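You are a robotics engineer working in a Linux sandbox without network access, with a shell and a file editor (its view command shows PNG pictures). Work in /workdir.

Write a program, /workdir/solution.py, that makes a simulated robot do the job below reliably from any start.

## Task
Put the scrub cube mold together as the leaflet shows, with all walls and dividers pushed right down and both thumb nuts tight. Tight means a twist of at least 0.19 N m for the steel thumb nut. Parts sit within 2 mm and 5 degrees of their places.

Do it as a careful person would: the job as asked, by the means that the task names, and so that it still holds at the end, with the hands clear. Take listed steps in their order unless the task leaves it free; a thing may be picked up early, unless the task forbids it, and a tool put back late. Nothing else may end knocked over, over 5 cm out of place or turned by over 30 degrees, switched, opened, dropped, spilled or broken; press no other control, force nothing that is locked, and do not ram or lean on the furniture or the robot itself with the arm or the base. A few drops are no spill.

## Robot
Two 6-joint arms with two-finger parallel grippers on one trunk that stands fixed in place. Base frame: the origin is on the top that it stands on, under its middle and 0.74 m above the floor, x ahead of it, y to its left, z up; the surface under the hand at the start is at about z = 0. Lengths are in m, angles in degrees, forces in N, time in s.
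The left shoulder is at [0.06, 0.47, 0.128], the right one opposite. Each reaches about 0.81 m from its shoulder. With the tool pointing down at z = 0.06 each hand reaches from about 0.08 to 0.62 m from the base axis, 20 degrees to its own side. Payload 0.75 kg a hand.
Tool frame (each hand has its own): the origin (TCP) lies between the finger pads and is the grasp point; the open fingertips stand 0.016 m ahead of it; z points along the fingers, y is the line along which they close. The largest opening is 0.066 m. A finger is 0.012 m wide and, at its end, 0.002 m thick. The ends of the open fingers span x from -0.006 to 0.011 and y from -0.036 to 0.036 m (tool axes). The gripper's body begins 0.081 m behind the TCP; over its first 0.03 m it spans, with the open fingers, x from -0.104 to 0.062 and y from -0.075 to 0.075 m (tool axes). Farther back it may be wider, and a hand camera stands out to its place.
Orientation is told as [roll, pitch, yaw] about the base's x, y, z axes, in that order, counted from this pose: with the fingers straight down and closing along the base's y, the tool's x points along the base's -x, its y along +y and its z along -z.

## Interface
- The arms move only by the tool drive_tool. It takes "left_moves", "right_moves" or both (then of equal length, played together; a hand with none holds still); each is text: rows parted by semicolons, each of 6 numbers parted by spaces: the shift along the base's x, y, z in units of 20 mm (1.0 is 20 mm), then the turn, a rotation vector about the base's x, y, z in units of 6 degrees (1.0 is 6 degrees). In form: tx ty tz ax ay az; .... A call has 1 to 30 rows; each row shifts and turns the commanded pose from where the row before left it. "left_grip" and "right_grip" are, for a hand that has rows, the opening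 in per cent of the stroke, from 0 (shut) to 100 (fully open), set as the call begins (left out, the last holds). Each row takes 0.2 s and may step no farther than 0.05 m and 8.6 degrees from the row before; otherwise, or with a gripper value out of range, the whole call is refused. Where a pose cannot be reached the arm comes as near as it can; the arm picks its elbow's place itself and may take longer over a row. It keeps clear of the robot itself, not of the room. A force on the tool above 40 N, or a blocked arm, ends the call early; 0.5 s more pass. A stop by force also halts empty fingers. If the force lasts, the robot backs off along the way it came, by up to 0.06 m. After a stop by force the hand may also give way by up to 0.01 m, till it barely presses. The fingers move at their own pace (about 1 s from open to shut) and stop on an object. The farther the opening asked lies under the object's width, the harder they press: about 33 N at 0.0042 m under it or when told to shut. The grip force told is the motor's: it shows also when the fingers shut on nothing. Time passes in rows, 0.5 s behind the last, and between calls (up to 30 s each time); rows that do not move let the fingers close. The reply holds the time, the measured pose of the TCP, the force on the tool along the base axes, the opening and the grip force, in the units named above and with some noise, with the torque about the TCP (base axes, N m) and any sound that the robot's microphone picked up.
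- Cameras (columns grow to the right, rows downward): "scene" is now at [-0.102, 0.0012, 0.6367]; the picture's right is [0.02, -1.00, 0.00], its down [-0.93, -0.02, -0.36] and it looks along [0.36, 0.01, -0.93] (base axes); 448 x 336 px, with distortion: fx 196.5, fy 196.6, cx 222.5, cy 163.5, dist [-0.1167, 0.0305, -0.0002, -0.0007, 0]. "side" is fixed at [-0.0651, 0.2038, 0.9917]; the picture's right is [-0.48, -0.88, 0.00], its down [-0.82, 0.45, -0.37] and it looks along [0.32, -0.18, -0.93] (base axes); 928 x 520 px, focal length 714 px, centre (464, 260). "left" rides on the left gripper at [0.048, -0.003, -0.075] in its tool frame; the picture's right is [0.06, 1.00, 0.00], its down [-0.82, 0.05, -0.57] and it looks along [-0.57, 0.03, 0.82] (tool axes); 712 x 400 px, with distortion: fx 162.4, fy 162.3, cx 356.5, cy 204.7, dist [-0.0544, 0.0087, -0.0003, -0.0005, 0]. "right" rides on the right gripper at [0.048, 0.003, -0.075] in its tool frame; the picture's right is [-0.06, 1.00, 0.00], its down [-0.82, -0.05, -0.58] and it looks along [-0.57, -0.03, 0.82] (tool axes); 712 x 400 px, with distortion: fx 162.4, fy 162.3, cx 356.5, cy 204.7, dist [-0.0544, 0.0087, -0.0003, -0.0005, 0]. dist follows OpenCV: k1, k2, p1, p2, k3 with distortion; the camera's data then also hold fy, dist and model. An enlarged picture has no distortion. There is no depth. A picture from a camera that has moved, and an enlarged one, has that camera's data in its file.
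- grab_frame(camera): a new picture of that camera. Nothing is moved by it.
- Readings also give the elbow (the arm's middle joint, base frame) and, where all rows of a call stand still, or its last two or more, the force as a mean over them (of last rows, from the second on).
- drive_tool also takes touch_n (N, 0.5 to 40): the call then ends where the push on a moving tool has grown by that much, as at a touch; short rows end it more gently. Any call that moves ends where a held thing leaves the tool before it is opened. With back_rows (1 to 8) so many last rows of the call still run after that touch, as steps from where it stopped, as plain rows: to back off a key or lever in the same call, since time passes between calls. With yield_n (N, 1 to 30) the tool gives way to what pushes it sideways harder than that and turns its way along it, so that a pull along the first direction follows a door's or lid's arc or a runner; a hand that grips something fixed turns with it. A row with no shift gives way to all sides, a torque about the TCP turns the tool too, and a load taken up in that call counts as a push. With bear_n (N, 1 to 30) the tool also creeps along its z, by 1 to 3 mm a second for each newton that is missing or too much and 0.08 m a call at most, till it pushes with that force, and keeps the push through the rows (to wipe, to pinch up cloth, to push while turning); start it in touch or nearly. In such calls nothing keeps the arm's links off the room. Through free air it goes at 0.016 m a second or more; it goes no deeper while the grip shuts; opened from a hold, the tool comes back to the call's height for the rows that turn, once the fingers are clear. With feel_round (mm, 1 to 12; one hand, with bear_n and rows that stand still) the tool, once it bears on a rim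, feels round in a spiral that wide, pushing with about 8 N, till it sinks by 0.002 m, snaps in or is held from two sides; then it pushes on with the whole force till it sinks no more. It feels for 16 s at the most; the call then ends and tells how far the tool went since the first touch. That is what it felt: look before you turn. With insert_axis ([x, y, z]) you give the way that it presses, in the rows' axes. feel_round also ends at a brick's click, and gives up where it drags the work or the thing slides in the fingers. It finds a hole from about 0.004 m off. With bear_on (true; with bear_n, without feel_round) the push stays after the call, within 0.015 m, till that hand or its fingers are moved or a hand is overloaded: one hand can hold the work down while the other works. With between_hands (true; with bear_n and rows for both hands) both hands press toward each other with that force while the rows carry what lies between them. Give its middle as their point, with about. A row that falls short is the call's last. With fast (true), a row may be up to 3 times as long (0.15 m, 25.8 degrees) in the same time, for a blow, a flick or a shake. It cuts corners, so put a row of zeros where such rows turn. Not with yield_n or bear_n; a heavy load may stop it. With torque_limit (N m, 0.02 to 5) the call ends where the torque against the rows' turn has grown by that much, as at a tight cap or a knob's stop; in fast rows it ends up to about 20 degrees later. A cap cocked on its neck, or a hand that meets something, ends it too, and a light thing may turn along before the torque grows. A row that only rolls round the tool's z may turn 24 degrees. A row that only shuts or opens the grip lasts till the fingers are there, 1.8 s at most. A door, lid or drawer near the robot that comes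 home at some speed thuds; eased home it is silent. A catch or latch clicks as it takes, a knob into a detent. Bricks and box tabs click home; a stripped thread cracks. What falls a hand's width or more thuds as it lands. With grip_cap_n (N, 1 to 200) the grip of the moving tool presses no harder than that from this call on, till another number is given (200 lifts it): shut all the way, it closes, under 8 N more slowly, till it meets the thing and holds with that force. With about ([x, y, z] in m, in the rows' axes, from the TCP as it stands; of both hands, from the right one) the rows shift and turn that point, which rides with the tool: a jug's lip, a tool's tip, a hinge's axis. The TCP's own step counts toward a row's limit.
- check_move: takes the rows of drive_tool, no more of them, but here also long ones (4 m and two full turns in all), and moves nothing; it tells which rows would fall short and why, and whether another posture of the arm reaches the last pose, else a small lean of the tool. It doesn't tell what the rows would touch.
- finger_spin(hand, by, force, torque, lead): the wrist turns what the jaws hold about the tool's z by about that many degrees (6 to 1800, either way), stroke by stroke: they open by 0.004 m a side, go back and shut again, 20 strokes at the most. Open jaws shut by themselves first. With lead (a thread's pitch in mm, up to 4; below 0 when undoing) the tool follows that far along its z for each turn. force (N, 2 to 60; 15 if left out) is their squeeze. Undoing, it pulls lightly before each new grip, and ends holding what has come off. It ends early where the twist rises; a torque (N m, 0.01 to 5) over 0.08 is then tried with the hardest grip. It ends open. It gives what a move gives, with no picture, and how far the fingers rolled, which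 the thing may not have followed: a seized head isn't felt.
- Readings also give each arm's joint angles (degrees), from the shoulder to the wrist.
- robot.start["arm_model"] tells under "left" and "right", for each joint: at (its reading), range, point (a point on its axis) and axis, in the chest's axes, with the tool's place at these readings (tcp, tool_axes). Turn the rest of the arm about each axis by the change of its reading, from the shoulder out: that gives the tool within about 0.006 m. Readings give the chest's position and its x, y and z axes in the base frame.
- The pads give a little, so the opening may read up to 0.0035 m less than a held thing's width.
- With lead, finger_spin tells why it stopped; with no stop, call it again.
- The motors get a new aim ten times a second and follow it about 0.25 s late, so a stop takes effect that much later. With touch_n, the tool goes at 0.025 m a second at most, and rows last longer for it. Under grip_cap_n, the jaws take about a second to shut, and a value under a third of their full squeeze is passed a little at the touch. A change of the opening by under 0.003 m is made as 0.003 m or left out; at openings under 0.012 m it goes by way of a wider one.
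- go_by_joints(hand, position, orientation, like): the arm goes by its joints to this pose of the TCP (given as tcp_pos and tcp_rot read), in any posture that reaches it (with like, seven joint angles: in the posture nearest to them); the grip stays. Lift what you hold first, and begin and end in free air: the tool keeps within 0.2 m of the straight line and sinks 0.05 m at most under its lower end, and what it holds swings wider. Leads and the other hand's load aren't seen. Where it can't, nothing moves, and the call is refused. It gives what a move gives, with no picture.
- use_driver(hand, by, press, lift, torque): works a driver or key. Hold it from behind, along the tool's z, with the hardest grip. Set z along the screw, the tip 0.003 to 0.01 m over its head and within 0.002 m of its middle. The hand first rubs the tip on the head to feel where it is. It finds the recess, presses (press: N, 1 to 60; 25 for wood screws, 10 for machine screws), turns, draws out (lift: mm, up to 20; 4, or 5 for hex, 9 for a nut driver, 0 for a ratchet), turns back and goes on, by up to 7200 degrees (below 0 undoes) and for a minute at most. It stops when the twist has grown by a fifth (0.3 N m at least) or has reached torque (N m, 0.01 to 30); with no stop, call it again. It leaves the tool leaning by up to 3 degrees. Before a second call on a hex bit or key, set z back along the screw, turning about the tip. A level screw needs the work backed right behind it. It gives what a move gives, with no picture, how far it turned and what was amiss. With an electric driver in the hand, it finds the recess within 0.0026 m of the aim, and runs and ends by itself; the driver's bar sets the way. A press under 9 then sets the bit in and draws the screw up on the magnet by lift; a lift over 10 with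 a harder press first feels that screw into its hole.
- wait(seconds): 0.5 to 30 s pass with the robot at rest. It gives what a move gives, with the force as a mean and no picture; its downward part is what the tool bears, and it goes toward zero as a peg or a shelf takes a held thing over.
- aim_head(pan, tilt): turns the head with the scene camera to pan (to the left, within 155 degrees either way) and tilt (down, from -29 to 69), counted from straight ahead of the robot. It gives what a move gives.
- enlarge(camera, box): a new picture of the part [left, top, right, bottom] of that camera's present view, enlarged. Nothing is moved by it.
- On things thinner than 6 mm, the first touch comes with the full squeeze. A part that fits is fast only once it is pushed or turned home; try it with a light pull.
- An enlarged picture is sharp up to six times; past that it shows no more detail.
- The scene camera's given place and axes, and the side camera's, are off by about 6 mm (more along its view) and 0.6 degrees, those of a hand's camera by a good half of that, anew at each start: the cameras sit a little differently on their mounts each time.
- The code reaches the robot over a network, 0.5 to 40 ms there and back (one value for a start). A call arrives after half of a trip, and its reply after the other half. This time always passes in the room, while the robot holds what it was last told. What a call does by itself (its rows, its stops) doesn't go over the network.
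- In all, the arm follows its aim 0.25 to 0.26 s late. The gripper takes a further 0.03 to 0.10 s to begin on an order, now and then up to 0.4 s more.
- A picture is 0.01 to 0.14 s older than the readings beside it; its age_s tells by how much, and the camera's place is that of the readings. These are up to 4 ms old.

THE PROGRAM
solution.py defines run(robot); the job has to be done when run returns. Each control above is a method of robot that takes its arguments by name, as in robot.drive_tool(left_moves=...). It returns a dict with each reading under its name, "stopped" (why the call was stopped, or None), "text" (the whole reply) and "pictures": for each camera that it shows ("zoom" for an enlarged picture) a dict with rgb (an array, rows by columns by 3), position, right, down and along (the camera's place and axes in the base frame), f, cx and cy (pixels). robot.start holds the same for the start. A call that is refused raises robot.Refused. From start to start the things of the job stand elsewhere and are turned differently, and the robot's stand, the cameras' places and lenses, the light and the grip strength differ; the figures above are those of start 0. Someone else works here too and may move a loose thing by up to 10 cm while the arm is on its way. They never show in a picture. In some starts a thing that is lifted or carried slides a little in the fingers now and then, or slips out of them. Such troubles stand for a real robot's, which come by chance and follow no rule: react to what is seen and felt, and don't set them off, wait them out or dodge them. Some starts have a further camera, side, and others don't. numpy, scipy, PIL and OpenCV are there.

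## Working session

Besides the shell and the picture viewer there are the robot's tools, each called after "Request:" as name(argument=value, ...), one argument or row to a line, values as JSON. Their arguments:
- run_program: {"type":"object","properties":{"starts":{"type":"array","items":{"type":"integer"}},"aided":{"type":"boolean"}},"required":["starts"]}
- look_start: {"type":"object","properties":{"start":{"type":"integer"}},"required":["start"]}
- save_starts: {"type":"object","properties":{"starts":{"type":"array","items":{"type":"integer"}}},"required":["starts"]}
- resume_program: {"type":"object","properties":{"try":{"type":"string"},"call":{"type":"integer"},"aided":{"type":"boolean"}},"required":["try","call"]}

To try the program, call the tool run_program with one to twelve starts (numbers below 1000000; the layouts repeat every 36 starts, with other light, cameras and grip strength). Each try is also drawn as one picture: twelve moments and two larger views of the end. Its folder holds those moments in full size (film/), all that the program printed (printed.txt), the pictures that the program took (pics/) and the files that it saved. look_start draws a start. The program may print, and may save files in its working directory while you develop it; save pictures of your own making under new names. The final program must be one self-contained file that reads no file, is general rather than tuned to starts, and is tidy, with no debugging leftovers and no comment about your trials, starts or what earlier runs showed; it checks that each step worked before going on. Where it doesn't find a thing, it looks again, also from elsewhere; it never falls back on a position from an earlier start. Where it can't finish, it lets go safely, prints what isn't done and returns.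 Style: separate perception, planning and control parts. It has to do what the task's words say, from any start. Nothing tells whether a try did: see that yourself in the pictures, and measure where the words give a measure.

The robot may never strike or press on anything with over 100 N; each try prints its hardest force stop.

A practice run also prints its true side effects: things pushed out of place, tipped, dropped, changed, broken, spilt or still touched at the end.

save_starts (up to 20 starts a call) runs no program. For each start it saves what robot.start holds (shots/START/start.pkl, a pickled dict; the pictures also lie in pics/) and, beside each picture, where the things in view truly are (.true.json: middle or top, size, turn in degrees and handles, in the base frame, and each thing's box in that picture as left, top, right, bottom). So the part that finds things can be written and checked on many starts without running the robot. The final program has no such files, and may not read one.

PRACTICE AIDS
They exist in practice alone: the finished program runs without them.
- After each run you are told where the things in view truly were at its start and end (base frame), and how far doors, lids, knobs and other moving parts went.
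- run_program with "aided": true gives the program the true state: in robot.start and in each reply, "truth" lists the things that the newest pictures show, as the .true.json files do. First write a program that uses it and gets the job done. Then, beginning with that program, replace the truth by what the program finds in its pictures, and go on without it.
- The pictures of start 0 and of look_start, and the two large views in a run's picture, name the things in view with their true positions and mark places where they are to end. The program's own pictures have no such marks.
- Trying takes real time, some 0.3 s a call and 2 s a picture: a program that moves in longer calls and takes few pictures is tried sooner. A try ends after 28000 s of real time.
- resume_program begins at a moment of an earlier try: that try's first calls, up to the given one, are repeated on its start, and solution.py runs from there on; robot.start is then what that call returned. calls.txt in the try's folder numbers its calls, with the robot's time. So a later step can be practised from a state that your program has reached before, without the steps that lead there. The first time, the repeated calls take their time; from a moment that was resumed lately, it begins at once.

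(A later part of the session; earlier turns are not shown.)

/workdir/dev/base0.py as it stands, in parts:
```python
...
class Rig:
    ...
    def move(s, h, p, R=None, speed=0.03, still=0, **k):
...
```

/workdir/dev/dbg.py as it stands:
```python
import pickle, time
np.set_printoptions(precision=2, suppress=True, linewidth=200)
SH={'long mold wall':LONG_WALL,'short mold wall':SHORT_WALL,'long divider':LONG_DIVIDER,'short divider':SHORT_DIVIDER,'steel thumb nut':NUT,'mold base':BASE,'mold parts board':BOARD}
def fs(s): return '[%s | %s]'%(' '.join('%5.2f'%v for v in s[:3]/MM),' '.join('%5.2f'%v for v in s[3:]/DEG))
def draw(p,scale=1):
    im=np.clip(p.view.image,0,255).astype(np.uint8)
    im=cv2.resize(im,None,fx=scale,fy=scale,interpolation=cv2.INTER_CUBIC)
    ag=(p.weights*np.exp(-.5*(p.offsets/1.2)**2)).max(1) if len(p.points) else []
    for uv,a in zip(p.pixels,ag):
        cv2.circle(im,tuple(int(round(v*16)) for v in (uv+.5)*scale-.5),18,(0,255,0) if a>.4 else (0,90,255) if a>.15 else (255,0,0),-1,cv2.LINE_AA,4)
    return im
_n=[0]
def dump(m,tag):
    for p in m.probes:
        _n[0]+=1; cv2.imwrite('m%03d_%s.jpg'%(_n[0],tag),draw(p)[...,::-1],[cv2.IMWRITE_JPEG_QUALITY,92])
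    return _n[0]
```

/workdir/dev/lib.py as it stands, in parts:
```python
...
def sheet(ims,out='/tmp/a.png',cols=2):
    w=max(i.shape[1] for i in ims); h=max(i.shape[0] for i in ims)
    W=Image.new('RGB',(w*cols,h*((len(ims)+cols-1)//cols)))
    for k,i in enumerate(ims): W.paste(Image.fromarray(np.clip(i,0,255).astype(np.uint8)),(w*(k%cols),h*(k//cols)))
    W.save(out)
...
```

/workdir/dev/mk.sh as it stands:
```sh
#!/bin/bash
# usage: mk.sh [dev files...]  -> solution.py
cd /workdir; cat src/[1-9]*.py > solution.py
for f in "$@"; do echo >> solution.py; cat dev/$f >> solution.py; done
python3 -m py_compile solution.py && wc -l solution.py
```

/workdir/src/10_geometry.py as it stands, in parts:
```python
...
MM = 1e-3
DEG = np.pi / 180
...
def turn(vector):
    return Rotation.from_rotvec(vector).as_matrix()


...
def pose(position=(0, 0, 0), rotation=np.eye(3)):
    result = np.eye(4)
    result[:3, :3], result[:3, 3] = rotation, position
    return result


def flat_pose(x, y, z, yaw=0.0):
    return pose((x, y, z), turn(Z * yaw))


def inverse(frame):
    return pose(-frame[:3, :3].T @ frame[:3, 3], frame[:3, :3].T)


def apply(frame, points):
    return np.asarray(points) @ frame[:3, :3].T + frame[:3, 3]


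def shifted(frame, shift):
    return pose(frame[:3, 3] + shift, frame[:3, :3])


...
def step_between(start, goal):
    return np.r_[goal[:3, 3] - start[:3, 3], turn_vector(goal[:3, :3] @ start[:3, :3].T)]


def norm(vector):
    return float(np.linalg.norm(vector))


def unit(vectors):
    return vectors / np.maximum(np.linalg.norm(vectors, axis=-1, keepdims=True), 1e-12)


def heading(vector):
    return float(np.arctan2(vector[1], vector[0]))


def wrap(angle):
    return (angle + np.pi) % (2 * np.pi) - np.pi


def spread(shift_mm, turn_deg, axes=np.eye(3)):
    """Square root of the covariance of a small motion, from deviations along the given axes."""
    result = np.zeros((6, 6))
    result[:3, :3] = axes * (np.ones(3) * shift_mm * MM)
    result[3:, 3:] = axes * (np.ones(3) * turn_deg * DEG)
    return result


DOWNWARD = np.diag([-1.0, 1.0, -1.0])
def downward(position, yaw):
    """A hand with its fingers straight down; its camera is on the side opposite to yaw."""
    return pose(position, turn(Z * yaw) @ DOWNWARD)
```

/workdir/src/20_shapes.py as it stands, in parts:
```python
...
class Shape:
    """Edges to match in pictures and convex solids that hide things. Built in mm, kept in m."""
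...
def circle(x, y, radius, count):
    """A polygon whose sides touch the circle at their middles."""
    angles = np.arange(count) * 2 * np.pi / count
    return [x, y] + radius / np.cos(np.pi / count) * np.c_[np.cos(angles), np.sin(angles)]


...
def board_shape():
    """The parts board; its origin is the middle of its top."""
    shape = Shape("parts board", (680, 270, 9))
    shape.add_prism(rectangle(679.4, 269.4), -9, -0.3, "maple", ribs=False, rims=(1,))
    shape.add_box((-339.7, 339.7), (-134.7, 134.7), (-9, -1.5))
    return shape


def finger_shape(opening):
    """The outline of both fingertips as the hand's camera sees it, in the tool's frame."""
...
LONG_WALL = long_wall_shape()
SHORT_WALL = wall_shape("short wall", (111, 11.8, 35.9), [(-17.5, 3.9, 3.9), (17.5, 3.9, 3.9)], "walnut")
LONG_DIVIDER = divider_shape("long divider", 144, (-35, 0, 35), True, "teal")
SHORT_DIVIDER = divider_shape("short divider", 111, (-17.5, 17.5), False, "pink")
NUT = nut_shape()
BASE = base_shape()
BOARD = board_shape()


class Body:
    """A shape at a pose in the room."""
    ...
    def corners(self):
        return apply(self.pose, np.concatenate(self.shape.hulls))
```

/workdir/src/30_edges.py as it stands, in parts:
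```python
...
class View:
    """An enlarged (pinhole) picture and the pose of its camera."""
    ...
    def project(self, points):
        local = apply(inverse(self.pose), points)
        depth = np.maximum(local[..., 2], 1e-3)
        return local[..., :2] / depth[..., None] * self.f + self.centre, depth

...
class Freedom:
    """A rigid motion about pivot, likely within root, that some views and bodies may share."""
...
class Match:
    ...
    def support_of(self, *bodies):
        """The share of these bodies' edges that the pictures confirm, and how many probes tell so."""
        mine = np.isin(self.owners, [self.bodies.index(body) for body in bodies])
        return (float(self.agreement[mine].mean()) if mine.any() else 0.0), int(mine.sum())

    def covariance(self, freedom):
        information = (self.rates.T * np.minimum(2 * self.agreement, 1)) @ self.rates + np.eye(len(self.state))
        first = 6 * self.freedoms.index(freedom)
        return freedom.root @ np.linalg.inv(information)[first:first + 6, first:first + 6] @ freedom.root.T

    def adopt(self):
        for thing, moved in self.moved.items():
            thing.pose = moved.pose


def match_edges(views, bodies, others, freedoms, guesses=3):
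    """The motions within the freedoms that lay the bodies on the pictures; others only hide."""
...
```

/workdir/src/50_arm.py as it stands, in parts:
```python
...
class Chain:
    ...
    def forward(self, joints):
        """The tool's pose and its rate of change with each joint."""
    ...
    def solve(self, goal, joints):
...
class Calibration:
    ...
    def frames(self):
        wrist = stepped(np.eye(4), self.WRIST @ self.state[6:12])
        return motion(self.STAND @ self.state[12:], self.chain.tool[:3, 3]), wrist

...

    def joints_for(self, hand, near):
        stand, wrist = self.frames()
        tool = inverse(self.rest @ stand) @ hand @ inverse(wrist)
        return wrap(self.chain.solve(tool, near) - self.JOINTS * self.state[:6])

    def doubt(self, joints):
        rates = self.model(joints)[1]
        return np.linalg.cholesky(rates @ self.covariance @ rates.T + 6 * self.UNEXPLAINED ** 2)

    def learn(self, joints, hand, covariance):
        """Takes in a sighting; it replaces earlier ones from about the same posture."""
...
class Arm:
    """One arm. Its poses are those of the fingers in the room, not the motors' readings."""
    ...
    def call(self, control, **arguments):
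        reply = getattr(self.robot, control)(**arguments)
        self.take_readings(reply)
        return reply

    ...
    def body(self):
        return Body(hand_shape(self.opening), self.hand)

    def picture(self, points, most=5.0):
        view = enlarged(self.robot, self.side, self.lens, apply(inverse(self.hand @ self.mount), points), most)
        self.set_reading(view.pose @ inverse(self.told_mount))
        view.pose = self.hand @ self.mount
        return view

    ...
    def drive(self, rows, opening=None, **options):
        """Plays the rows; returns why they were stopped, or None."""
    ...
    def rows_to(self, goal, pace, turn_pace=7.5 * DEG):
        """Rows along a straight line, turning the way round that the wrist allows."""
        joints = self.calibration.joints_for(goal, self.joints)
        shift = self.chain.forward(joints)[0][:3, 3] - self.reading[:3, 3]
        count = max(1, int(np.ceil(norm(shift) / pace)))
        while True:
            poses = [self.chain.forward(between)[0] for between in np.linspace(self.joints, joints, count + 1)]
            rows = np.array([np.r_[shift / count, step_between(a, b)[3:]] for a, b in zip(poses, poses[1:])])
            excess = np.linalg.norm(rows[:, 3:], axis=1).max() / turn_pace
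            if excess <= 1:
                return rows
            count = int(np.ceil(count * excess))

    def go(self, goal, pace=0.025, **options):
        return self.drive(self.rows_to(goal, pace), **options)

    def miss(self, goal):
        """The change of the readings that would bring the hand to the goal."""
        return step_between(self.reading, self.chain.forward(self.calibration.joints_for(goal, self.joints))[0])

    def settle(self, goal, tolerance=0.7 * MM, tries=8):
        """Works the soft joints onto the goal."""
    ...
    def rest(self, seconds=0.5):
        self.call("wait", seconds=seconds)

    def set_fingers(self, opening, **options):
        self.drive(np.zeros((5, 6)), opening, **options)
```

```bash
cd /workdir/runs/010_start0; head -16 printed.txt | cut -c1-250; ls . pics | tr '\n' ' '; cat /workdir/dev/mont.py; python3 /workdir/dev/mont.py /tmp/a.png 2 m001* m017* m019* m024* $(ls pics/*zoom.png | tail -2)
```

```text
/workdir/runs/010_start0 True
[('position', array([0.25, 0.45, 0.33])), ('right', array([-0.06,  1.  , -0.01])), ('down', array([0.82, 0.05, 0.56])), ('along', array([ 0.56,  0.03, -0.83])), ('f', 299.1), ('cx', 348.6), ('cy', 406.3), ('age_s', 0.025), ('rgb', (398, 712, 3))]
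1 [-3.40  0.53  6.03 |  0.08 -0.10 -0.24] 0.6216154722323021
2 right loc [ 2.85 -1.20  2.46 | -0.39 -0.51  2.45] 0.66 151 0.1s
3 right loc [ 0.04 -0.53  0.18 |  0.15 -0.16 -0.10] 0.60 180 0.0s
4 right loc [ 0.08 -0.09  0.06 |  0.04  0.15  0.00] 0.67 150 0.0s
5 right loc [ 0.18  0.90  0.12 |  0.03 -0.06  0.02] 0.64 154 0.1s
[ 0.04 -0.15 -0.28 -0.29  0.3  -0.77 -0.06  0.1   0.1  -0.17 -0.11 -0.1   0.2   0.15 -0.33  0.44  0.18  0.11]
6 [ 1.68 -0.54 -0.70 | -0.02 -0.00  0.51] 0.5886229110904871
7 left loc [-1.98  0.35  1.71 | -1.22  1.39 -0.54] 0.68 159 0.1s
8 left loc [ 0.89  0.35  0.47 |  0.21  0.03 -0.02] 0.59 182 0.0s
9 left loc [-0.21  0.32 -0.55 | -0.19  0.08  0.01] 0.67 143 0.0s
10 left loc [-0.22  0.47  0.15 | -0.00  0.07  0.00] 0.67 144 0.0s
[-0.32 -0.15 -0.14  0.58  0.09 -0.42 -0.54  0.16  0.05 -0.23 -0.36  0.06  0.12  0.33 -0.16 -0.34  0.42 -0.06]
11 see [ 0.61 -0.35  0.41 | -0.24 -0.03  0.02] 0.61 118
12 see [ 0.05 -0.08 -0.53 | -0.12  0.01 -0.00] 0.62 103
.: calls.txt film film.png m001_fing.jpg m002_loc.jpg m003_loc.jpg m004_loc.jpg m005_loc.jpg m006_fing.jpg m007_loc.jpg m008_loc.jpg m009_loc.jpg m010_loc.jpg m011_see.jpg m012_see.jpg m013_see.jpg m014_see.jpg m015_loc.jpg m016_loc.jpg m017_see.jpg m018_loc.jpg m019_see.jpg m020_loc.jpg m021_see.jpg m022_loc.jpg m023_see.jpg m024_loc.jpg m025_see.jpg pics printed.txt solution.py  pics: 000_left.json 000_left.png 000_right.json 000_right.png 000_scene.json 000_scene.png 000_side.json 000_side.png 004_zoom.json 004_zoom.png 006_scene.json 006_scene.png 010_zoom.json 010_zoom.png 013_zoom.json 013_zoom.png 017_zoom.json 017_zoom.png 021_zoom.json 021_zoom.png 026_zoom.json 026_zoom.png 032_zoom.json 032_zoom.png 035_zoom.json 035_zoom.png 039_zoom.json 039_zoom.png 043_zoom.json 043_zoom.png 048_zoom.json 048_zoom.png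 052_zoom.json 052_zoom.png 055_zoom.json 055_zoom.png 060_zoom.json 060_zoom.png 066_zoom.json 066_zoom.png 069_zoom.json 069_zoom.png 073_zoom.json 073_zoom.png 075_zoom.json 075_zoom.png 079_zoom.json 079_zoom.png 081_zoom.json 081_zoom.png 082_zoom.json 082_zoom.png 091_zoom.json 091_zoom.png 093_zoom.json 093_zoom.png 094_zoom.json 094_zoom.png 102_zoom.json 102_zoom.png 105_zoom.json 105_zoom.png 106_zoom.json 106_zoom.png 112_zoom.json 112_zoom.png 115_zoom.json 115_zoom.png 116_zoom.json 116_zoom.png 117_zoom.json 117_zoom.png 120_zoom.json 120_zoom.png import sys
from PIL import Image
out=sys.argv[1]; cols=int(sys.argv[2]); fs=sys.argv[3:]
ims=[Image.open(f).convert('RGB') for f in fs]
w=max(i.width for i in ims); h=max(i.height for i in ims)
W=Image.new('RGB',(w*cols,h*((len(ims)+cols-1)//cols)))
for k,i in enumerate(ims): W.paste(i,(w*(k%cols),h*(k//cols)))
W.save(out)
```

View /tmp/a.png

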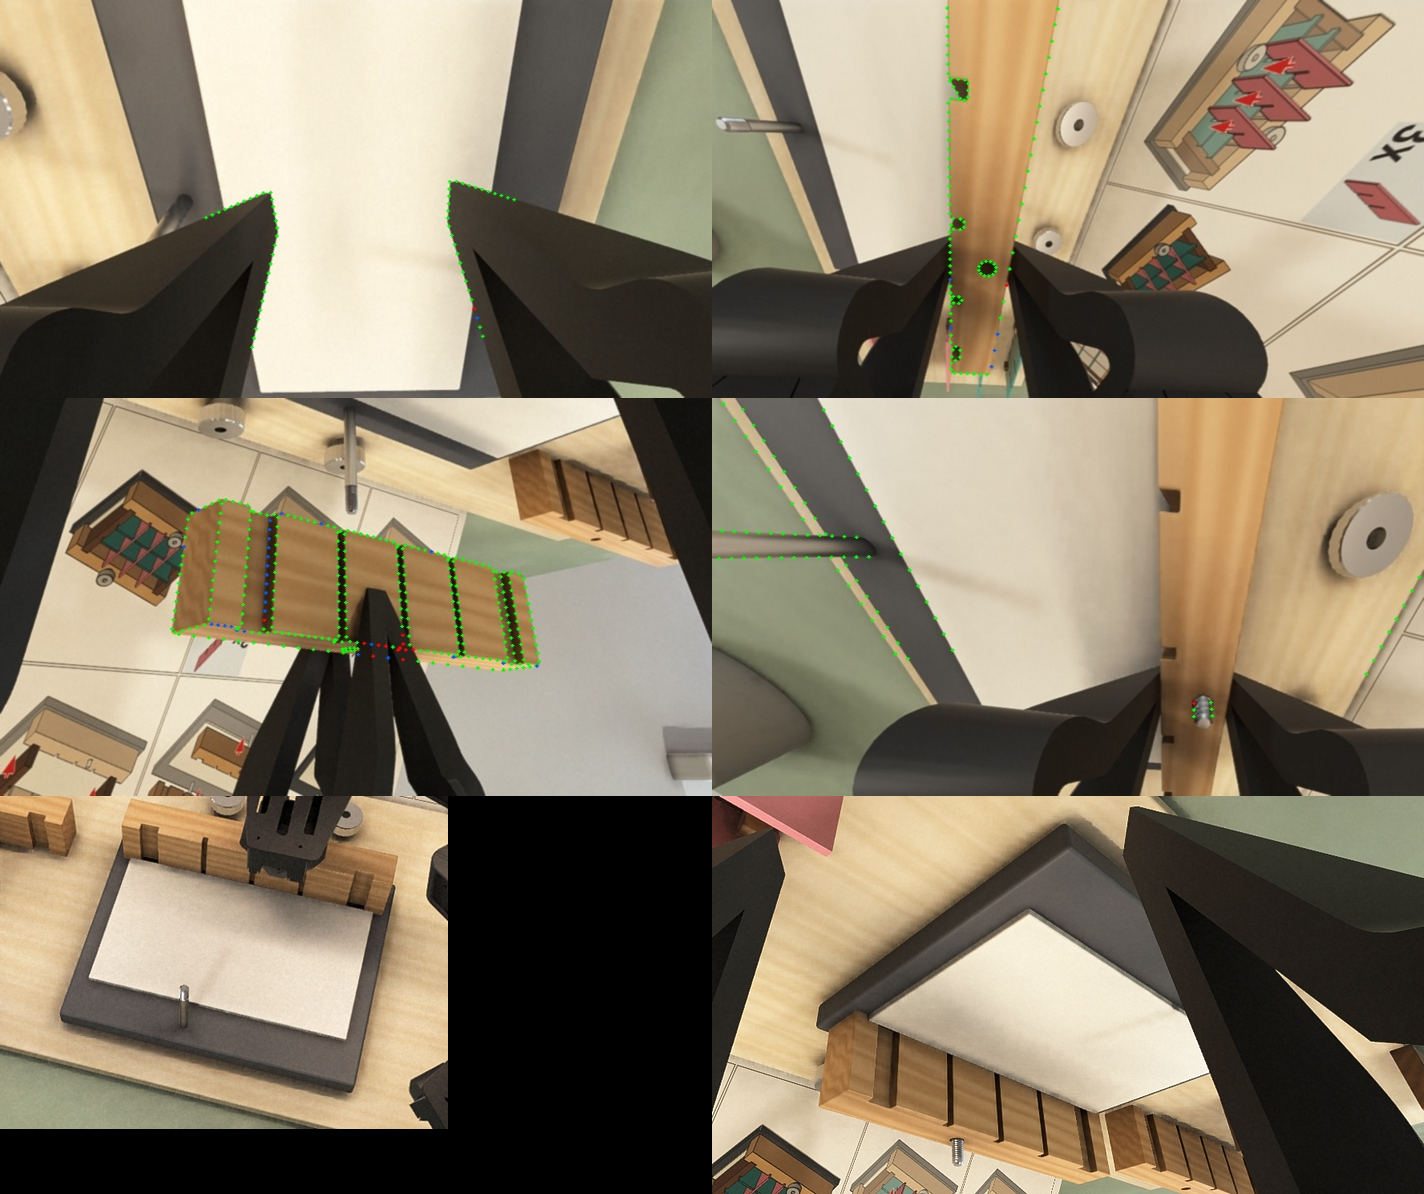

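```bash
cd /workdir/dev; python3 - <<'E'
import pickle,numpy as np
S=set()
for s in range(36):
    d=pickle.load(open(f'/workdir/shots/{s}/start.pkl','rb'))
    S.add(str([np.round(np.add(d['arm_model'][h]['point'][1],d['chest position']),3).tolist() for h in ('left','right')])+str(sorted(d['pictures'])))
print(S)
E
head -12 /workdir/runs/010_start0/calls.txt | cut -c1-150; tail -2 /workdir/runs/010_start0/calls.txt | cut -c1-100
cat > e6.py <<'E'
def run(robot):
    L,R=Arm(robot,'left'),Arm(robot,'right')
    out=[]
    R.go(pose([0.25,-0.14,0.2],turn(Z*90*DEG)@turn(-Y*55*DEG)@DOWNWARD))
    for yaw in (0,90,-90):
        L.go(downward([0.25,0.09,0.06+.08],yaw*DEG),opening=0.01); L.rest(1)
        v=R.picture(L.body().corners(),2); out.append((v.image,v.pose,v.f,v.centre,L.hand))
    pickle.dump(out,open('g.pkl','wb'))
E
./mk.sh dbg.py e6.py
```

```text
{"[[0.06, 0.47, 0.128], [0.06, -0.47, 0.128]]['left', 'right', 'scene', 'side']"}
1 2.4 s drive_tool
2 5.1 s drive_tool
3 5.1 s enlarge
4 6.3 s aim_head
5 6.3 s grab_frame
6 9.9 s drive_tool
7 11.4 s wait
8 11.4 s enlarge
9 12.7 s drive_tool
10 13.7 s wait
11 13.7 s enlarge
12 16.7 s drive_tool
100 116.1 s drive_tool
101 116.1 s enlarge
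752 solution.py
```

Request:
run_program(
  starts=[0],
  aided=true,
)

```text
start 0: the program ran to its end; ended at 20 s after 10 calls; force stops 0; side effects: none; picture: runs/011_start0/film.png
truly, at the start (base frame, m): long mold wall middle [0.382, 0.307, 0.029], turned -90.0 degrees; short mold wall middle [0.257, 0.307, 0.027], turned -90.0 degrees; long divider middle [0.341, -0.15, 0.031], turned -90.0 degrees; long mold wall middle [0.32, 0.307, 0.029], turned -90.0 degrees; short mold wall middle [0.153, 0.318, 0.027], turned 92.0 degrees; long divider middle [0.386, -0.15, 0.031], turned -90.0 degrees; short divider middle [0.208, -0.15, 0.031], turned -90.0 degrees; short divider middle [0.253, -0.15, 0.031], turned -90.0 degrees; short divider middle [0.296, -0.15, 0.031], turned -90.0 degrees; steel thumb nut middle [0.388, 0.021, 0.017], turned -74.0 degrees; steel thumb nut middle [0.384, 0.11, 0.017], turned 0.0 degrees; mold base middle [0.257, 0.075, 0.043], turned -90.0 degrees; mold parts board middle [0.287, 0.075, 0.011], turned -90.0 degrees; mold leaflet middle [0.52, 0.075, 0.133], turned -90.0 degrees
truly, at the end (base frame, m): long mold wall middle [0.382, 0.307, 0.029], turned -90.0 degrees; short mold wall middle [0.257, 0.307, 0.027], turned -90.0 degrees; long divider middle [0.341, -0.15, 0.031], turned -90.0 degrees; long mold wall middle [0.32, 0.307, 0.029], turned -90.0 degrees; short mold wall middle [0.153, 0.318, 0.027], turned 92.0 degrees; long divider middle [0.386, -0.15, 0.031], turned -90.0 degrees; short divider middle [0.208, -0.15, 0.031], turned -90.0 degrees; short divider middle [0.253, -0.15, 0.031], turned -90.0 degrees; short divider middle [0.296, -0.15, 0.031], turned -90.0 degrees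; steel thumb nut middle [0.388, 0.021, 0.017], turned -74.0 degrees; steel thumb nut middle [0.384, 0.11, 0.017], turned 0.0 degrees; mold base middle [0.257, 0.075, 0.043], turned -90.0 degrees; mold parts board middle [0.287, 0.075, 0.011], turned -90.0 degrees; mold leaflet middle [0.52, 0.075, 0.133], turned -90.0 degrees
```

```bash
cd /workdir/dev; cat > t8.py <<'E'
from lib import *
ims=[]
for k,(im,P,f,c,H) in enumerate(pickle.load(open('/workdir/runs/011_start0/g.pkl','rb'))):
    v=View({'rgb':im,'f':f,'cx':c[0],'cy':c[1]},P); im=(255*(im/255)**.55).astype(np.uint8); im=cv2.resize(im,None,fx=2,fy=2)
    im=im[::-1,::-1].copy()
    for a in range(-120,121,20):
        for z in range(-220,21,20):
            u=v.project(apply(H,np.array([a,0,z] if k==0 else [0,a,z])*MM))[0]*2; u=tuple((np.array(im.shape[1::-1])-u).astype(int))
            cv2.circle(im,u,2,(255,0,0),-1)
            if a%40==0 and z%40==0: cv2.putText(im,'%d,%d'%(a,z),u,0,.33,(0,0,255),1,cv2.LINE_AA)
    ims.append(im[:,350:1100])
sheet(ims[:2],cols=2)
E
python3 t8.py
```

```text
(no output)
```

View /tmp/a.png

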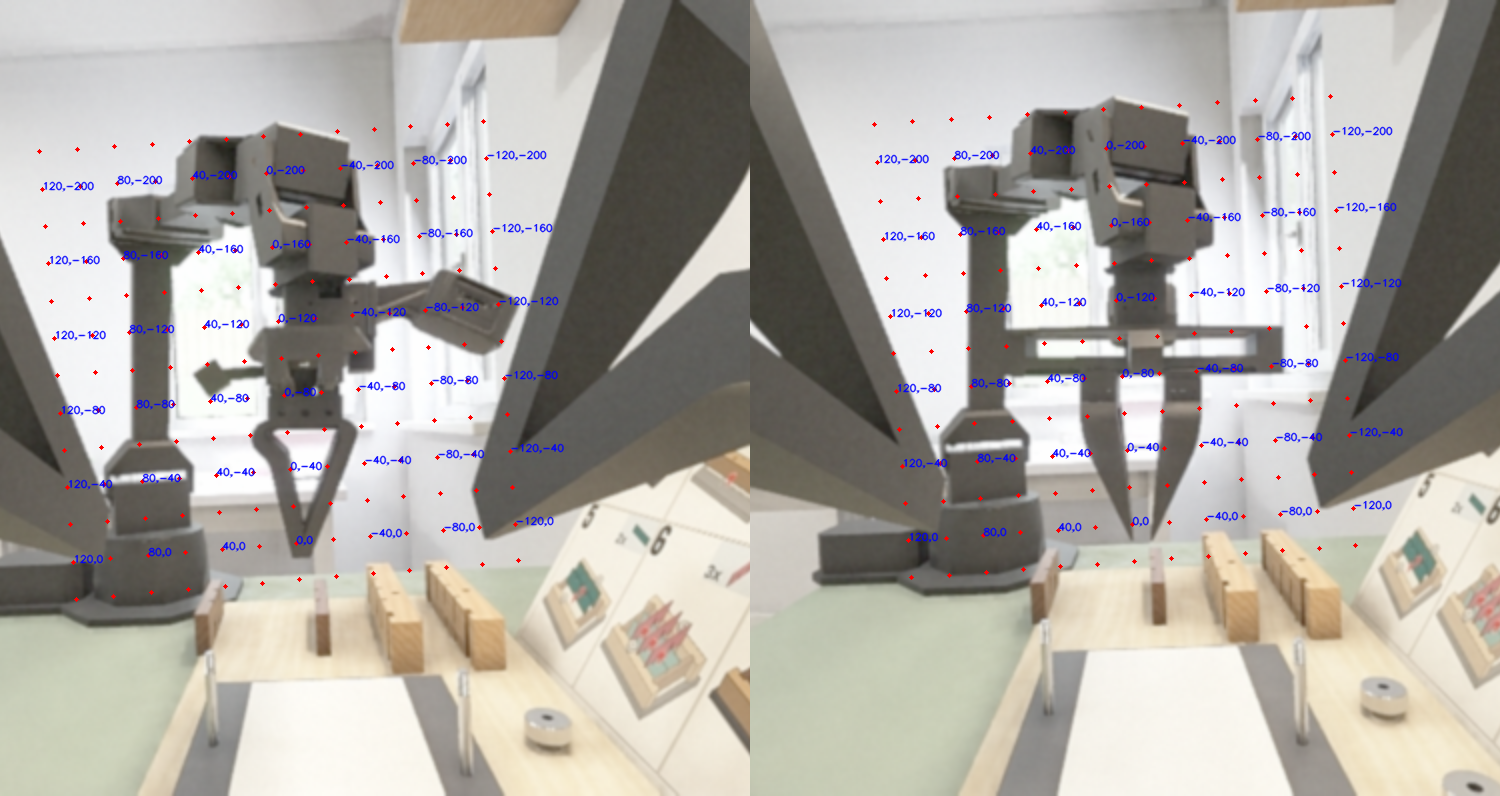

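```bash
cd /workdir/src; git -C /workdir status >/dev/null 2>&1 || echo nogit
cat > 42_sight.py <<'E'
# ======================================================================
# Perception: close looks with the hands' cameras
# ======================================================================

class Kit:
    """What is known of the base, the board and the parts."""

    def __init__(self, base, board, parts):
        self.base, self.board = base, board
        self.loose, self.placed = parts, []

    def bodies(self, but=()):
        return [body for body in [self.base, self.board] + self.placed + self.loose if body not in but]


def measure_fingers(arm):
    """Corrects the camera's place on the hand by where it sees the fingertips."""
    shape = finger_shape(arm.opening)
    view = arm.picture(apply(arm.hand, shape.edges[:, 0]), 3)
    fingers = Body(shape, arm.hand)
    loose = Freedom([fingers], fingers.centre, spread([2.5, 2.5, 4], 0.3, view.pose[:3, :3]))
    match = match_edges([view], [fingers], [], [loose])
    if match.support > 0.4:
        arm.mount = inverse(match.moved[fingers].pose) @ view.pose
    return match.support > 0.4


def locate_hand(arm, kit, slip=0.3):
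    """Measures the hand against the mold, and what it holds against the hand."""
    view = arm.picture(apply(arm.hand, [(0.085, 0, 0.04), (-0.1, 0, 0)]))
    hand, held = arm.body(), [arm.load()] if arm.part else []
    hand_loose = Freedom([view, hand] + held, hand.centre, arm.calibration.doubt(arm.joints))
    mold, others = [kit.base, kit.board] + kit.placed, [body for body in kit.loose if body not in held] + [hand]
    freedoms = [Freedom([part], part.centre, spread([0.3, 0.3, 0.05], [0.1, 0.02, 0.15], part.pose[:3, :3]))
                for part in kit.placed]
    if held:
        match_edges([view], held, [hand], [in_fingers(arm, slip)]).adopt()
        freedoms.append(in_fingers(arm, 0.3))
    match_edges([view], mold, others + held, [hand_loose]).adopt()
    match = match_edges([view], mold + held, others, freedoms + [hand_loose], guesses=0)
    match.adopt()
    arm.calibration.learn(arm.joints, hand.pose, match.covariance(hand_loose))
    if held:
        arm.hold = inverse(hand.pose) @ arm.part.pose
    return match


def in_fingers(arm, scale):
    hand = arm.hand
    return Freedom([arm.part], apply(hand, PAD), scale * spread([2.5, 0.7, 2.5], [2, 4, 0.7], hand[:3, :3]))


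def locate_part(arm, kit, part, shift_mm, turn_deg):
    """Measures a loose part against the hand."""
    margin = 2.5 * shift_mm * MM
    view = arm.picture(np.concatenate([part.corners() + side * margin for side in (X, -X, Y, -Y)]), 4)
    freedoms = [Freedom([part], part.centre, spread([shift_mm, shift_mm, 1], [1.5, 0.5, turn_deg], part.pose[:3, :3]))]
    match = match_edges([view], [part], kit.bodies(but=[part, kit.board]) + [arm.body()], freedoms)
    match.adopt()
    return match


E
cat > 45_plan.py <<'E'
# ======================================================================
# Planning: the leaflet's steps, and how each part is taken
# ======================================================================

class Step:
    """A step of the leaflet: its part, the part's places on the base, and how far above them it enters."""

    def __init__(self, shape, places, height, entry, grip_at, grip_depth):
        self.shape, self.entry = shape, entry * MM
        self.places = [flat_pose(x * MM, y * MM, height * MM, yaw * DEG) for x, y, yaw in places]
        self.grip_points = [np.array([x * MM, 0, shape.size[2] / 2 - grip_depth * MM]) for x in grip_at]


STEPS = [
    Step(LONG_WALL, [(0, 63, 0), (0, -63, 180)], 35.5, 52.5, [17.5], 16),
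    Step(SHORT_WALL, [(74.5, 0, -90), (-74.5, 0, 90)], 37.5, 36, [0], 16),
    Step(NUT, [(17.5, 66, 0), (-17.5, -66, 0)], 63.5, 12.5, [0], 6),
    Step(LONG_DIVIDER, [(0, 17.5, 0), (0, -17.5, 0)], 41.5, 36, [-17.5, 17.5], 14),
    Step(SHORT_DIVIDER, [(35, 0, 90), (0, 0, 90), (-35, 0, 90)], 41.5, 36, [0], 14),
]
HAND_OUTLINE = np.array([(-125, 22, -110), (-125, -22, -110), (-102, 22, -83), (-102, -22, -83), (62, 0, -75),
                         *itertools.product((-30, 30), (-77, 77), [-76])]) * MM
FULL_REACH = 0.597


def same_looks(shape):
    """The turns about its upright axis that leave a part as it was."""
    count = {NUT: 12, LONG_DIVIDER: 2, SHORT_DIVIDER: 2}.get(shape, 1)
    return [flat_pose(0, 0, 0, 2 * np.pi * k / count) for k in range(count)]


def grips(step):
    """Poses of the hand in the part's frame, each with its cost. Leaning the hand lengthens its reach."""
    if step.shape is NUT:
        return [(downward(step.grip_points[0] + Z * PAD[2], yaw * DEG), 0) for yaw in range(0, 360, 15)]
    return [(downward(point, yaw) @ pose(rotation=turn(Y * lean * DEG)) @ pose(-PAD), (lean / (14 if lean > 0 else 10)) ** 2)
            for point in step.grip_points for yaw in (0, np.pi) for lean in range(-35, 31, 5)]


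def posture_cost(arm, kit, hand):
    """How awkward a pose of the hand is: arm stretched, joints near their ends, hand near the leaflet."""
    stretch = arm.stretch(hand)
    if stretch > FULL_REACH:
        return np.inf
    joints = arm.joints_for(hand)
    room = np.minimum(joints - arm.chain.limits[:, 0], arm.chain.limits[:, 1] - joints).min()
    if room < 4 * DEG or norm(step_between(arm.calibration.hand(joints), hand)) > 1e-3:
        return np.inf
    outline = apply(inverse(kit.board.pose) @ hand, HAND_OUTLINE)
    beyond_board = (outline[:, 1] - BOARD.size[1] / 2 - 0.4 * outline[:, 2]).max()
    return (max(stretch - 0.555, 0) / 0.018) ** 2 + (10 * DEG / room) ** 2 + (max(beyond_board, 0) / 0.005) ** 2


class Move:
    """Which arm takes which part, how, and to which place."""

    def __init__(self, arm, part, grip, place, goal, cost):
        self.arm, self.part, self.grip, self.place, self.goal, self.cost = arm, part, grip, place, goal, cost


def best_move(arms, kit, step, part, place):
    best = Move(None, part, None, place, None, np.inf)
    for arm, (grip, cost) in itertools.product(arms, sorted(grips(step), key=lambda option: option[1])):
        if cost < best.cost:
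            cost += posture_cost(arm, kit, shifted(part.pose @ grip, Z * 0.012))
        for spin in same_looks(step.shape):
            if cost < best.cost:
                goal = kit.base.pose @ step.places[place] @ spin
                total = cost + posture_cost(arm, kit, shifted(goal @ grip, Z * (step.entry + 0.012)))
                if total < best.cost:
                    best = Move(arm, part, grip, place, goal, total)
    return best


def next_move(arms, kit, step, free_places):
    """The first move of the easiest way to share out the step's loose parts."""
    parts = [part for part in kit.loose if part.shape is step.shape]
    moves = [[best_move(arms, kit, step, part, place) for place in free_places] for part in parts]
    shares = ([moves[i][j] for i, j in zip(range(len(parts)), order)]
              for order in itertools.permutations(range(len(free_places))))
    share = min(shares, key=lambda chosen: sum(min(move.cost, 1e3) for move in chosen))
    return min(share, key=lambda move: move.cost)


E
python3 - <<'E'
s=open('20_shapes.py').read()
s=s.replace("BOARD = board_shape()\n","BOARD = board_shape()\nPAD = np.array([3.5, 0, 13.5]) * MM      # where the fingertips pinch, in the tool's frame\n")
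open('20_shapes.py','w').write(s)
s=open('50_arm.py').read()
s=s.replace('''    def picture(self''','''    def load(self):
        self.part.pose = self.hand @ self.hold
        return self.part

    def wrist_from_shoulder(self, hand):
        return apply(hand @ inverse(self.chain.tool), self.chain.points[4]) - self.chain.points[1]

    def stretch(self, hand):
        return norm(self.wrist_from_shoulder(self.calibration.tool_for(hand)))

    def within_reach(self, hand):
        """The pose, drawn toward the shoulder as far as the arm's length asks."""
        wrist = self.wrist_from_shoulder(self.calibration.tool_for(hand))
        excess = norm(wrist[:2]) - np.sqrt(FULL_REACH ** 2 - wrist[2] ** 2)
        return shifted(hand, -unit(wrist * [1, 1, 0]) * max(excess, 0))

    def joints_for(self, hand):
        """The joint readings for a pose, in the posture that the arm had at the start."""
        swing = wrap(heading(self.wrist_from_shoulder(hand)) - heading(self.wrist_from_shoulder(self.chain.tool)))
        near = self.chain.zero + np.eye(6)[0] * swing * self.chain.axes[0, 2]
        tool, rates = self.chain.forward(near)
        left_over = tool[:3, :3].T @ hand[:3, :3]
        roll = np.arctan2(left_over[1, 0] - left_over[0, 1], left_over[0, 0] + left_over[1, 1])
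        near[5] += roll * rates[3:, 5] @ tool[:3, 2]
        return self.calibration.joints_for(hand, near)

    def picture(self''')
s=s.replace('''    def joints_for(self, hand, near):
        stand, wrist = self.frames()
        tool = inverse(self.rest @ stand) @ hand @ inverse(wrist)
        return wrap(self.chain.solve(tool, near) - self.JOINTS * self.state[:6])
''','''    def tool_for(self, hand):
        stand, wrist = self.frames()
        return inverse(self.rest @ stand) @ hand @ inverse(wrist)

    def joints_for(self, hand, near):
        return wrap(self.chain.solve(self.tool_for(hand), near) - self.JOINTS * self.state[:6])
''')
s=s.replace("        joints = self.calibration.joints_for(goal, self.joints)\n","        joints = self.joints_for(goal)\n")
s=s.replace("self.calibration.joints_for(goal, self.joints))[0])","self.joints_for(goal))[0])")
open('50_arm.py','w').write(s)
E
cat >> /workdir/dev/dbg.py <<'E'
class Proxy:
    def __init__(s,robot,n=0): s.__dict__.update(r=robot,n=n,start=robot.start,last=robot.start)
    def __getstate__(s): return {}
    def __setstate__(s,d): pass
    def __getattr__(s,k):
        if k.startswith('__') or k=='r': raise AttributeError(k)
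        f=getattr(s.r,k)
        if k=='Refused': return f
        def g(**a):
            s.n+=1; r=f(**a)
            if 'left_tcp_pos' in r: s.last=r
            if r.get('stopped'): print('   STOP',s.n,k,r['stopped'])
            return r
        return g
def checkpoint(P,state,tag):
    pickle.dump((P,state),open('ck_%d.pkl'%P.n,'wb')); print('== checkpoint',P.n,tag,'t=%.0f'%P.last['time'])
def restore(robot,run,n):
    P,state=pickle.load(open('/workdir/runs/%s/ck_%d.pkl'%(run,n),'rb')); P.__init__(robot,n); return P,state
_lh,_lp=locate_hand,locate_part
def locate_hand(arm,kit,*a,**k):
    h0=arm.hold; j=copy.deepcopy(arm.calibration); m=_lh(arm,kit,*a,**k)
    print('  #%d %s loc'%(dump(m,'loc'),arm.side[0]),fs(step_between(j.hand(arm.joints),arm.hand)),'%.2f %d'%(m.support,m.count),('hold '+fs(step_between(h0,arm.hold))+' %.2f %d'%m.support_of(arm.part)) if arm.part else '')
    return m
def locate_part(arm,kit,part,*a,**k):
    p0=part.pose; m=_lp(arm,kit,part,*a,**k)
    print('  #%d %s see'%(dump(m,'see'),arm.side[0]),fs(step_between(p0,part.pose)),'%.2f %d'%(m.support,m.count)); return m
def aided_kit(robot):
    T=robot.start['truth']
    parts=[Body(SH[t['name']],flat_pose(*t['centre'],t['yaw']*DEG)) for t in T if t['name'] in SH and SH[t['name']] not in (BASE,BOARD)]
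    B=np.mean([p.centre for p in parts if p.shape is LONG_WALL],0)-[0.094,0.232,0.02]
    return Kit(Body(BASE,flat_pose(*B,-90*DEG)),Body(BOARD,flat_pose(*(B+[.03,0,0]),-90*DEG)),parts)
def shape_by_name(n): return [s for s in SH.values() if s.name==n][0]
Shape.__reduce__=lambda s:(shape_by_name,(s.name,))
E
cat > /workdir/dev/e7.py <<'E'
CARRY=0.135
def park(a):
    s=1 if a.side=='left' else -1
    travel(a,downward([0.28,0.45 if s>0 else -0.33,0.22],-s*10*DEG))
def travel(a,goal,opening=None):
    h=a.hand
    if h[2,3]<CARRY-0.01: a.go(a.within_reach(shifted(h,Z*(CARRY+0.01-h[2,3]))),0.02)
    a.go(a.within_reach(shifted(goal,Z*max(0,CARRY+0.005-goal[2,3]))),opening=opening)
    if goal[2,3]<CARRY: a.go(a.within_reach(goal),0.012)
def calibrate(a,kit):
    B=kit.base.centre; s=1 if a.side=='left' else -1
    travel(a,downward(B+[0,0.04*s,0.10],-90*s*DEG),opening=0.04); a.rest(1)
    print('fingers',measure_fingers(a),fs(step_between(a.told_mount,a.mount)))
    for d,yaw in (([0,0.08*s,0.16],-90*s),([-0.04,0.05*s,0.13],0),([0.02,0.05*s,0.13],-160*s),([0,0.02*s,0.13],70*s)):
        a.go(a.within_reach(downward(B+d,yaw*DEG))); a.rest(); locate_hand(a,kit)
def off(a,goal):
    e=step_between(goal,a.load().pose); R=goal[:3,:3]; return np.r_[e[:3]@R,e[3:]@R]
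def pick(mv,kit):
    a,p=mv.arm,mv.part
    at=lambda back: p.pose@mv.grip@pose([0,0,-back])
    travel(a,at(0.07),opening=p.shape.size[1]+0.02); a.rest(); locate_part(a,kit,p,3,2)
    a.go(at(0.028),0.01); a.rest(); locate_part(a,kit,p,1,1)
    a.go(at(0),0.008); print('  settle',a.settle(at(0)),fs(a.miss(at(0))))
    a.rest(); locate_part(a,kit,p,1,1)
    a.set_fingers(0); a.rest(); print('  grip',a.opening,fs(a.miss(at(0))))
    a.part=p; a.hold=inverse(a.hand)@p.pose
    a.drive([[0,0,0.006,0,0,0]]*4)
def place(mv,kit,step):
    a,p,goal=mv.arm,mv.part,mv.goal
    over=lambda z: shifted(goal,Z*z)@inverse(a.hold)
    travel(a,over(step.entry+0.016)); a.rest(); locate_hand(a,kit,1)
    print('  hold',fs(step_between(inverse(mv.grip),a.hold)),np.degrees(a.joints))
    a.go(over(step.entry+0.006),0.004); a.rest(); locate_hand(a,kit)
    checkpoint(a.robot,STATE+[mv],'hover')
    print('  settle',a.settle(over(step.entry+0.003),0.4*MM,15))
    stall=0
    for k in range(40):
        o=off(a,goal); print('   ',fs(o),a.force,a.torque)
        if stall>=3 or a.force[2]>14: break
        m=a.miss(over(o[2]))*0.5; m[2]=-(0.002 if o[2]>step.entry-0.004 or o[2]<0.008 else 0.004)
        a.drive([m]); stall=stall+1 if o[2]-off(a,goal)[2]<0.0005 and a.force[2]>6 else 0
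    a.rest(); locate_hand(a,kit,1); print('  end',fs(off(a,goal)))
    if step.shape is NUT:
        checkpoint(a.robot,STATE+[mv],'nut')
        for k in range(4):
            r=a.call('finger_spin',hand=a.side,by=1800,lead=1,torque=0.25); print('  SPIN',fs(off(a,goal)),[l for l in r['text'].split('\n') if not l.startswith(('right','chest','head','left_el'))])
            if r['stopped']: break
    a.set_fingers(p.shape.size[1]+0.014); a.part=None; kit.loose.remove(p); kit.placed.append(p); p.pose=goal
    a.go(a.hand@pose([0,0,-0.04]),0.01)
def run(robot):
    global STATE
    P=Proxy(robot); kit=aided_kit(robot); arms=[Arm(P,'left'),Arm(P,'right')]; STATE=[kit,arms]
    park(arms[0]); calibrate(arms[1],kit); park(arms[1]); calibrate(arms[0],kit); last=arms[0]
    for step in STEPS:
        free=list(range(len(step.places)))
        while free:
            checkpoint(P,STATE,step.shape.name); t=time.process_time()
            mv=next_move(arms,kit,step,free); print('MOVE',step.shape.name,mv.arm.side,mv.place,'cost %.1f'%mv.cost,'lean %.0f'%np.degrees(np.arcsin(mv.grip[2,0])),'%.1fs'%(time.process_time()-t))
            if mv.arm is not last: park(last)
            last=mv.arm; pick(mv,kit); place(mv,kit,step); free.remove(mv.place)
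    park(last)
E
/workdir/dev/mk.sh dbg.py e7.py
```

```text
nogit
1013 solution.py
```

Request:
run_program(
  starts=[0],
  aided=true,
)

```text
start 0: the program crashed; ended at 61 s after 37 calls; force stops 0; side effects: none; picture: runs/012_start0/film.png
truly, at the start (base frame, m): long mold wall middle [0.382, 0.307, 0.029], turned -90.0 degrees; short mold wall middle [0.257, 0.307, 0.027], turned -90.0 degrees; long divider middle [0.341, -0.15, 0.031], turned -90.0 degrees; long mold wall middle [0.32, 0.307, 0.029], turned -90.0 degrees; short mold wall middle [0.153, 0.318, 0.027], turned 92.0 degrees; long divider middle [0.386, -0.15, 0.031], turned -90.0 degrees; short divider middle [0.208, -0.15, 0.031], turned -90.0 degrees; short divider middle [0.253, -0.15, 0.031], turned -90.0 degrees; short divider middle [0.296, -0.15, 0.031], turned -90.0 degrees; steel thumb nut middle [0.388, 0.021, 0.017], turned -74.0 degrees; steel thumb nut middle [0.384, 0.11, 0.017], turned 0.0 degrees; mold base middle [0.257, 0.075, 0.043], turned -90.0 degrees; mold parts board middle [0.287, 0.075, 0.011], turned -90.0 degrees; mold leaflet middle [0.52, 0.075, 0.133], turned -90.0 degrees
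truly, at the end (base frame, m): long mold wall middle [0.382, 0.307, 0.029], turned -90.0 degrees; short mold wall middle [0.257, 0.307, 0.027], turned -90.0 degrees; long divider middle [0.341, -0.15, 0.031], turned -90.0 degrees; long mold wall middle [0.32, 0.307, 0.029], turned -90.0 degrees; short mold wall middle [0.153, 0.318, 0.027], turned 92.0 degrees; long divider middle [0.386, -0.15, 0.031], turned -90.0 degrees; short divider middle [0.208, -0.15, 0.031], turned -90.0 degrees; short divider middle [0.253, -0.15, 0.031], turned -90.0 degrees; short divider middle [0.296, -0.15, 0.031], turned -90.0 degrees; steel thumb nut middle [0.388, 0.021, 0.017], turned -74.0 degrees; steel thumb nut middle [0.384, 0.11, 0.017], turned 0.0 degrees; mold base middle [0.257, 0.075, 0.043], turned -90.0 degrees; mold parts board middle [0.287, 0.075, 0.011], turned -90.0 degrees; mold leaflet middle [0.52, 0.075, 0.133], turned -90.0 degrees
fingers True [ 3.27 -0.46 -6.13 | -0.09  0.09  0.22]
  #1 r loc [ 2.42 -2.40  2.45 | -0.31 -0.61  2.51] 0.64 138 
  #2 r loc [ 1.06  0.86  0.14 |  0.03 -0.17  0.01] 0.59 179 
  #3 r loc [-0.50  0.83 -0.06 |  0.07 -0.01 -0.09] 0.66 139 
  #4 r loc [-0.33 -0.09 -0.20 |  0.06  0.11  0.02] 0.63 145 
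fingers True [-1.69  0.14  0.70 |  0.01 -0.01 -0.51]
  #5 l loc [-1.86  0.55  1.65 | -1.28  1.34 -0.39] 0.64 133 
  #6 l loc [ 0.40  0.46 -0.03 |  0.24  0.11 -0.14] 0.60 156 
  #7 l loc [-0.52  0.22 -0.11 | -0.09  0.05  0.04] 0.66 136 
  #8 l loc [ 0.17 -0.14  0.24 | -0.01  0.06  0.03] 0.63 144 
Traceback (most recent call last):
  File "solution.py", line 1009, in run
    checkpoint(P,STATE,step.shape.name); t=time.process_time()
    ~~~~~~~~~~^^^^^^^^^^^^^^^^^^^^^^^^^
  File "solution.py", line 934, in checkpoint
    pickle.dump((P,state),open('ck_%d.pkl'%P.n,'wb')); print('== checkpoint',P.n,tag,'t=%.0f'%P.last['time'])
    ~~~~~~~~~~~^^^^^^^^^^^^^^^^^^^^^^^^^^^^^^^^^^^^^^
_pickle.PicklingError: Can't pickle <class '<run_path>.Proxy'>: import of module '<run_path>' failed
```

```bash
cd /workdir/dev; python3 - <<'E'
s=open('dbg.py').read()
a=s.index('def checkpoint'); b=s.index('_lh,_lp=')
s=s[:a]+'''_G=globals()
class _Pk(pickle.Pickler):
    def persistent_id(s,o):
        if type(o) is Proxy: return 'robot'
        if isinstance(o,type) and _G.get(o.__name__) is o: return o.__name__
        if isinstance(o,Shape):
            for k,v in _G.items():
                if v is o: return k
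        if isinstance(o,Step): return 'STEPS[%d]'%STEPS.index(o)
def checkpoint(P,state,tag):
    with open('ck_%d.pkl'%P.n,'wb') as f: _Pk(f).dump(state)
    print('== checkpoint',P.n,tag,'t=%.0f'%P.last['time'])
def restore(robot,run,n):
    P=Proxy(robot,n)
    class U(pickle.Unpickler):
        def persistent_load(s,k): return P if k=='robot' else eval(k,_G)
    return P,U(open('/workdir/runs/%s/ck_%d.pkl'%(run,n),'rb')).load()
import builtins
def print(*a):
    with open('log.txt','a') as f: builtins.print(*a,file=f)
'''+s[b:]
s=s[:s.index('def shape_by_name')]
s=s.replace("    def __getstate__(s): return {}\n    def __setstate__(s,d): pass\n","")
open('dbg.py','w').write(s)
E
./mk.sh dbg.py e7.py
```

```text
1025 solution.py
```

Request:
run_program(
  starts=[0],
  aided=true,
)

```text
start 0: the program ran to its end; ended at 955 s after 638 calls; force stops 0; side effects: none; picture: runs/013_start0/film.png
truly, at the start (base frame, m): long mold wall middle [0.382, 0.307, 0.029], turned -90.0 degrees; short mold wall middle [0.257, 0.307, 0.027], turned -90.0 degrees; long divider middle [0.341, -0.15, 0.031], turned -90.0 degrees; long mold wall middle [0.32, 0.307, 0.029], turned -90.0 degrees; short mold wall middle [0.153, 0.318, 0.027], turned 92.0 degrees; long divider middle [0.386, -0.15, 0.031], turned -90.0 degrees; short divider middle [0.208, -0.15, 0.031], turned -90.0 degrees; short divider middle [0.253, -0.15, 0.031], turned -90.0 degrees; short divider middle [0.296, -0.15, 0.031], turned -90.0 degrees; steel thumb nut middle [0.388, 0.021, 0.017], turned -74.0 degrees; steel thumb nut middle [0.384, 0.11, 0.017], turned 0.0 degrees; mold base middle [0.257, 0.075, 0.043], turned -90.0 degrees; mold parts board middle [0.287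, 0.075, 0.011], turned -90.0 degrees; mold leaflet middle [0.52, 0.075, 0.133], turned -90.0 degrees
truly, at the end (base frame, m): long mold wall middle [0.195, 0.072, 0.045], turned 98.0 degrees; short mold wall middle [0.275, 0.002, 0.054], turned 171.0 degrees; long divider middle [0.233, 0.069, 0.044], turned -86.0 degrees; long mold wall middle [0.321, 0.09, 0.045], turned -82.0 degrees; short mold wall middle [0.247, 0.155, 0.047], turned 8.0 degrees; long divider middle [0.229, 0.073, 0.045], turned -82.0 degrees; short divider middle [0.252, 0.114, 0.073], turned 6.0 degrees; short divider middle [0.258, 0.055, 0.071], turned -8.0 degrees; short divider middle [0.255, 0.081, 0.071], turned -174.0 degrees; steel thumb nut middle [0.19, 0.089, 0.078], turned -20.0 degrees; steel thumb nut middle [0.326, 0.073, 0.078], turned -150.0 degrees; mold base middle [0.258, 0.081, 0.043], turned -82.0 degrees; mold parts board middle [0.287, 0.074, 0.011], turned -90.0 degrees
```

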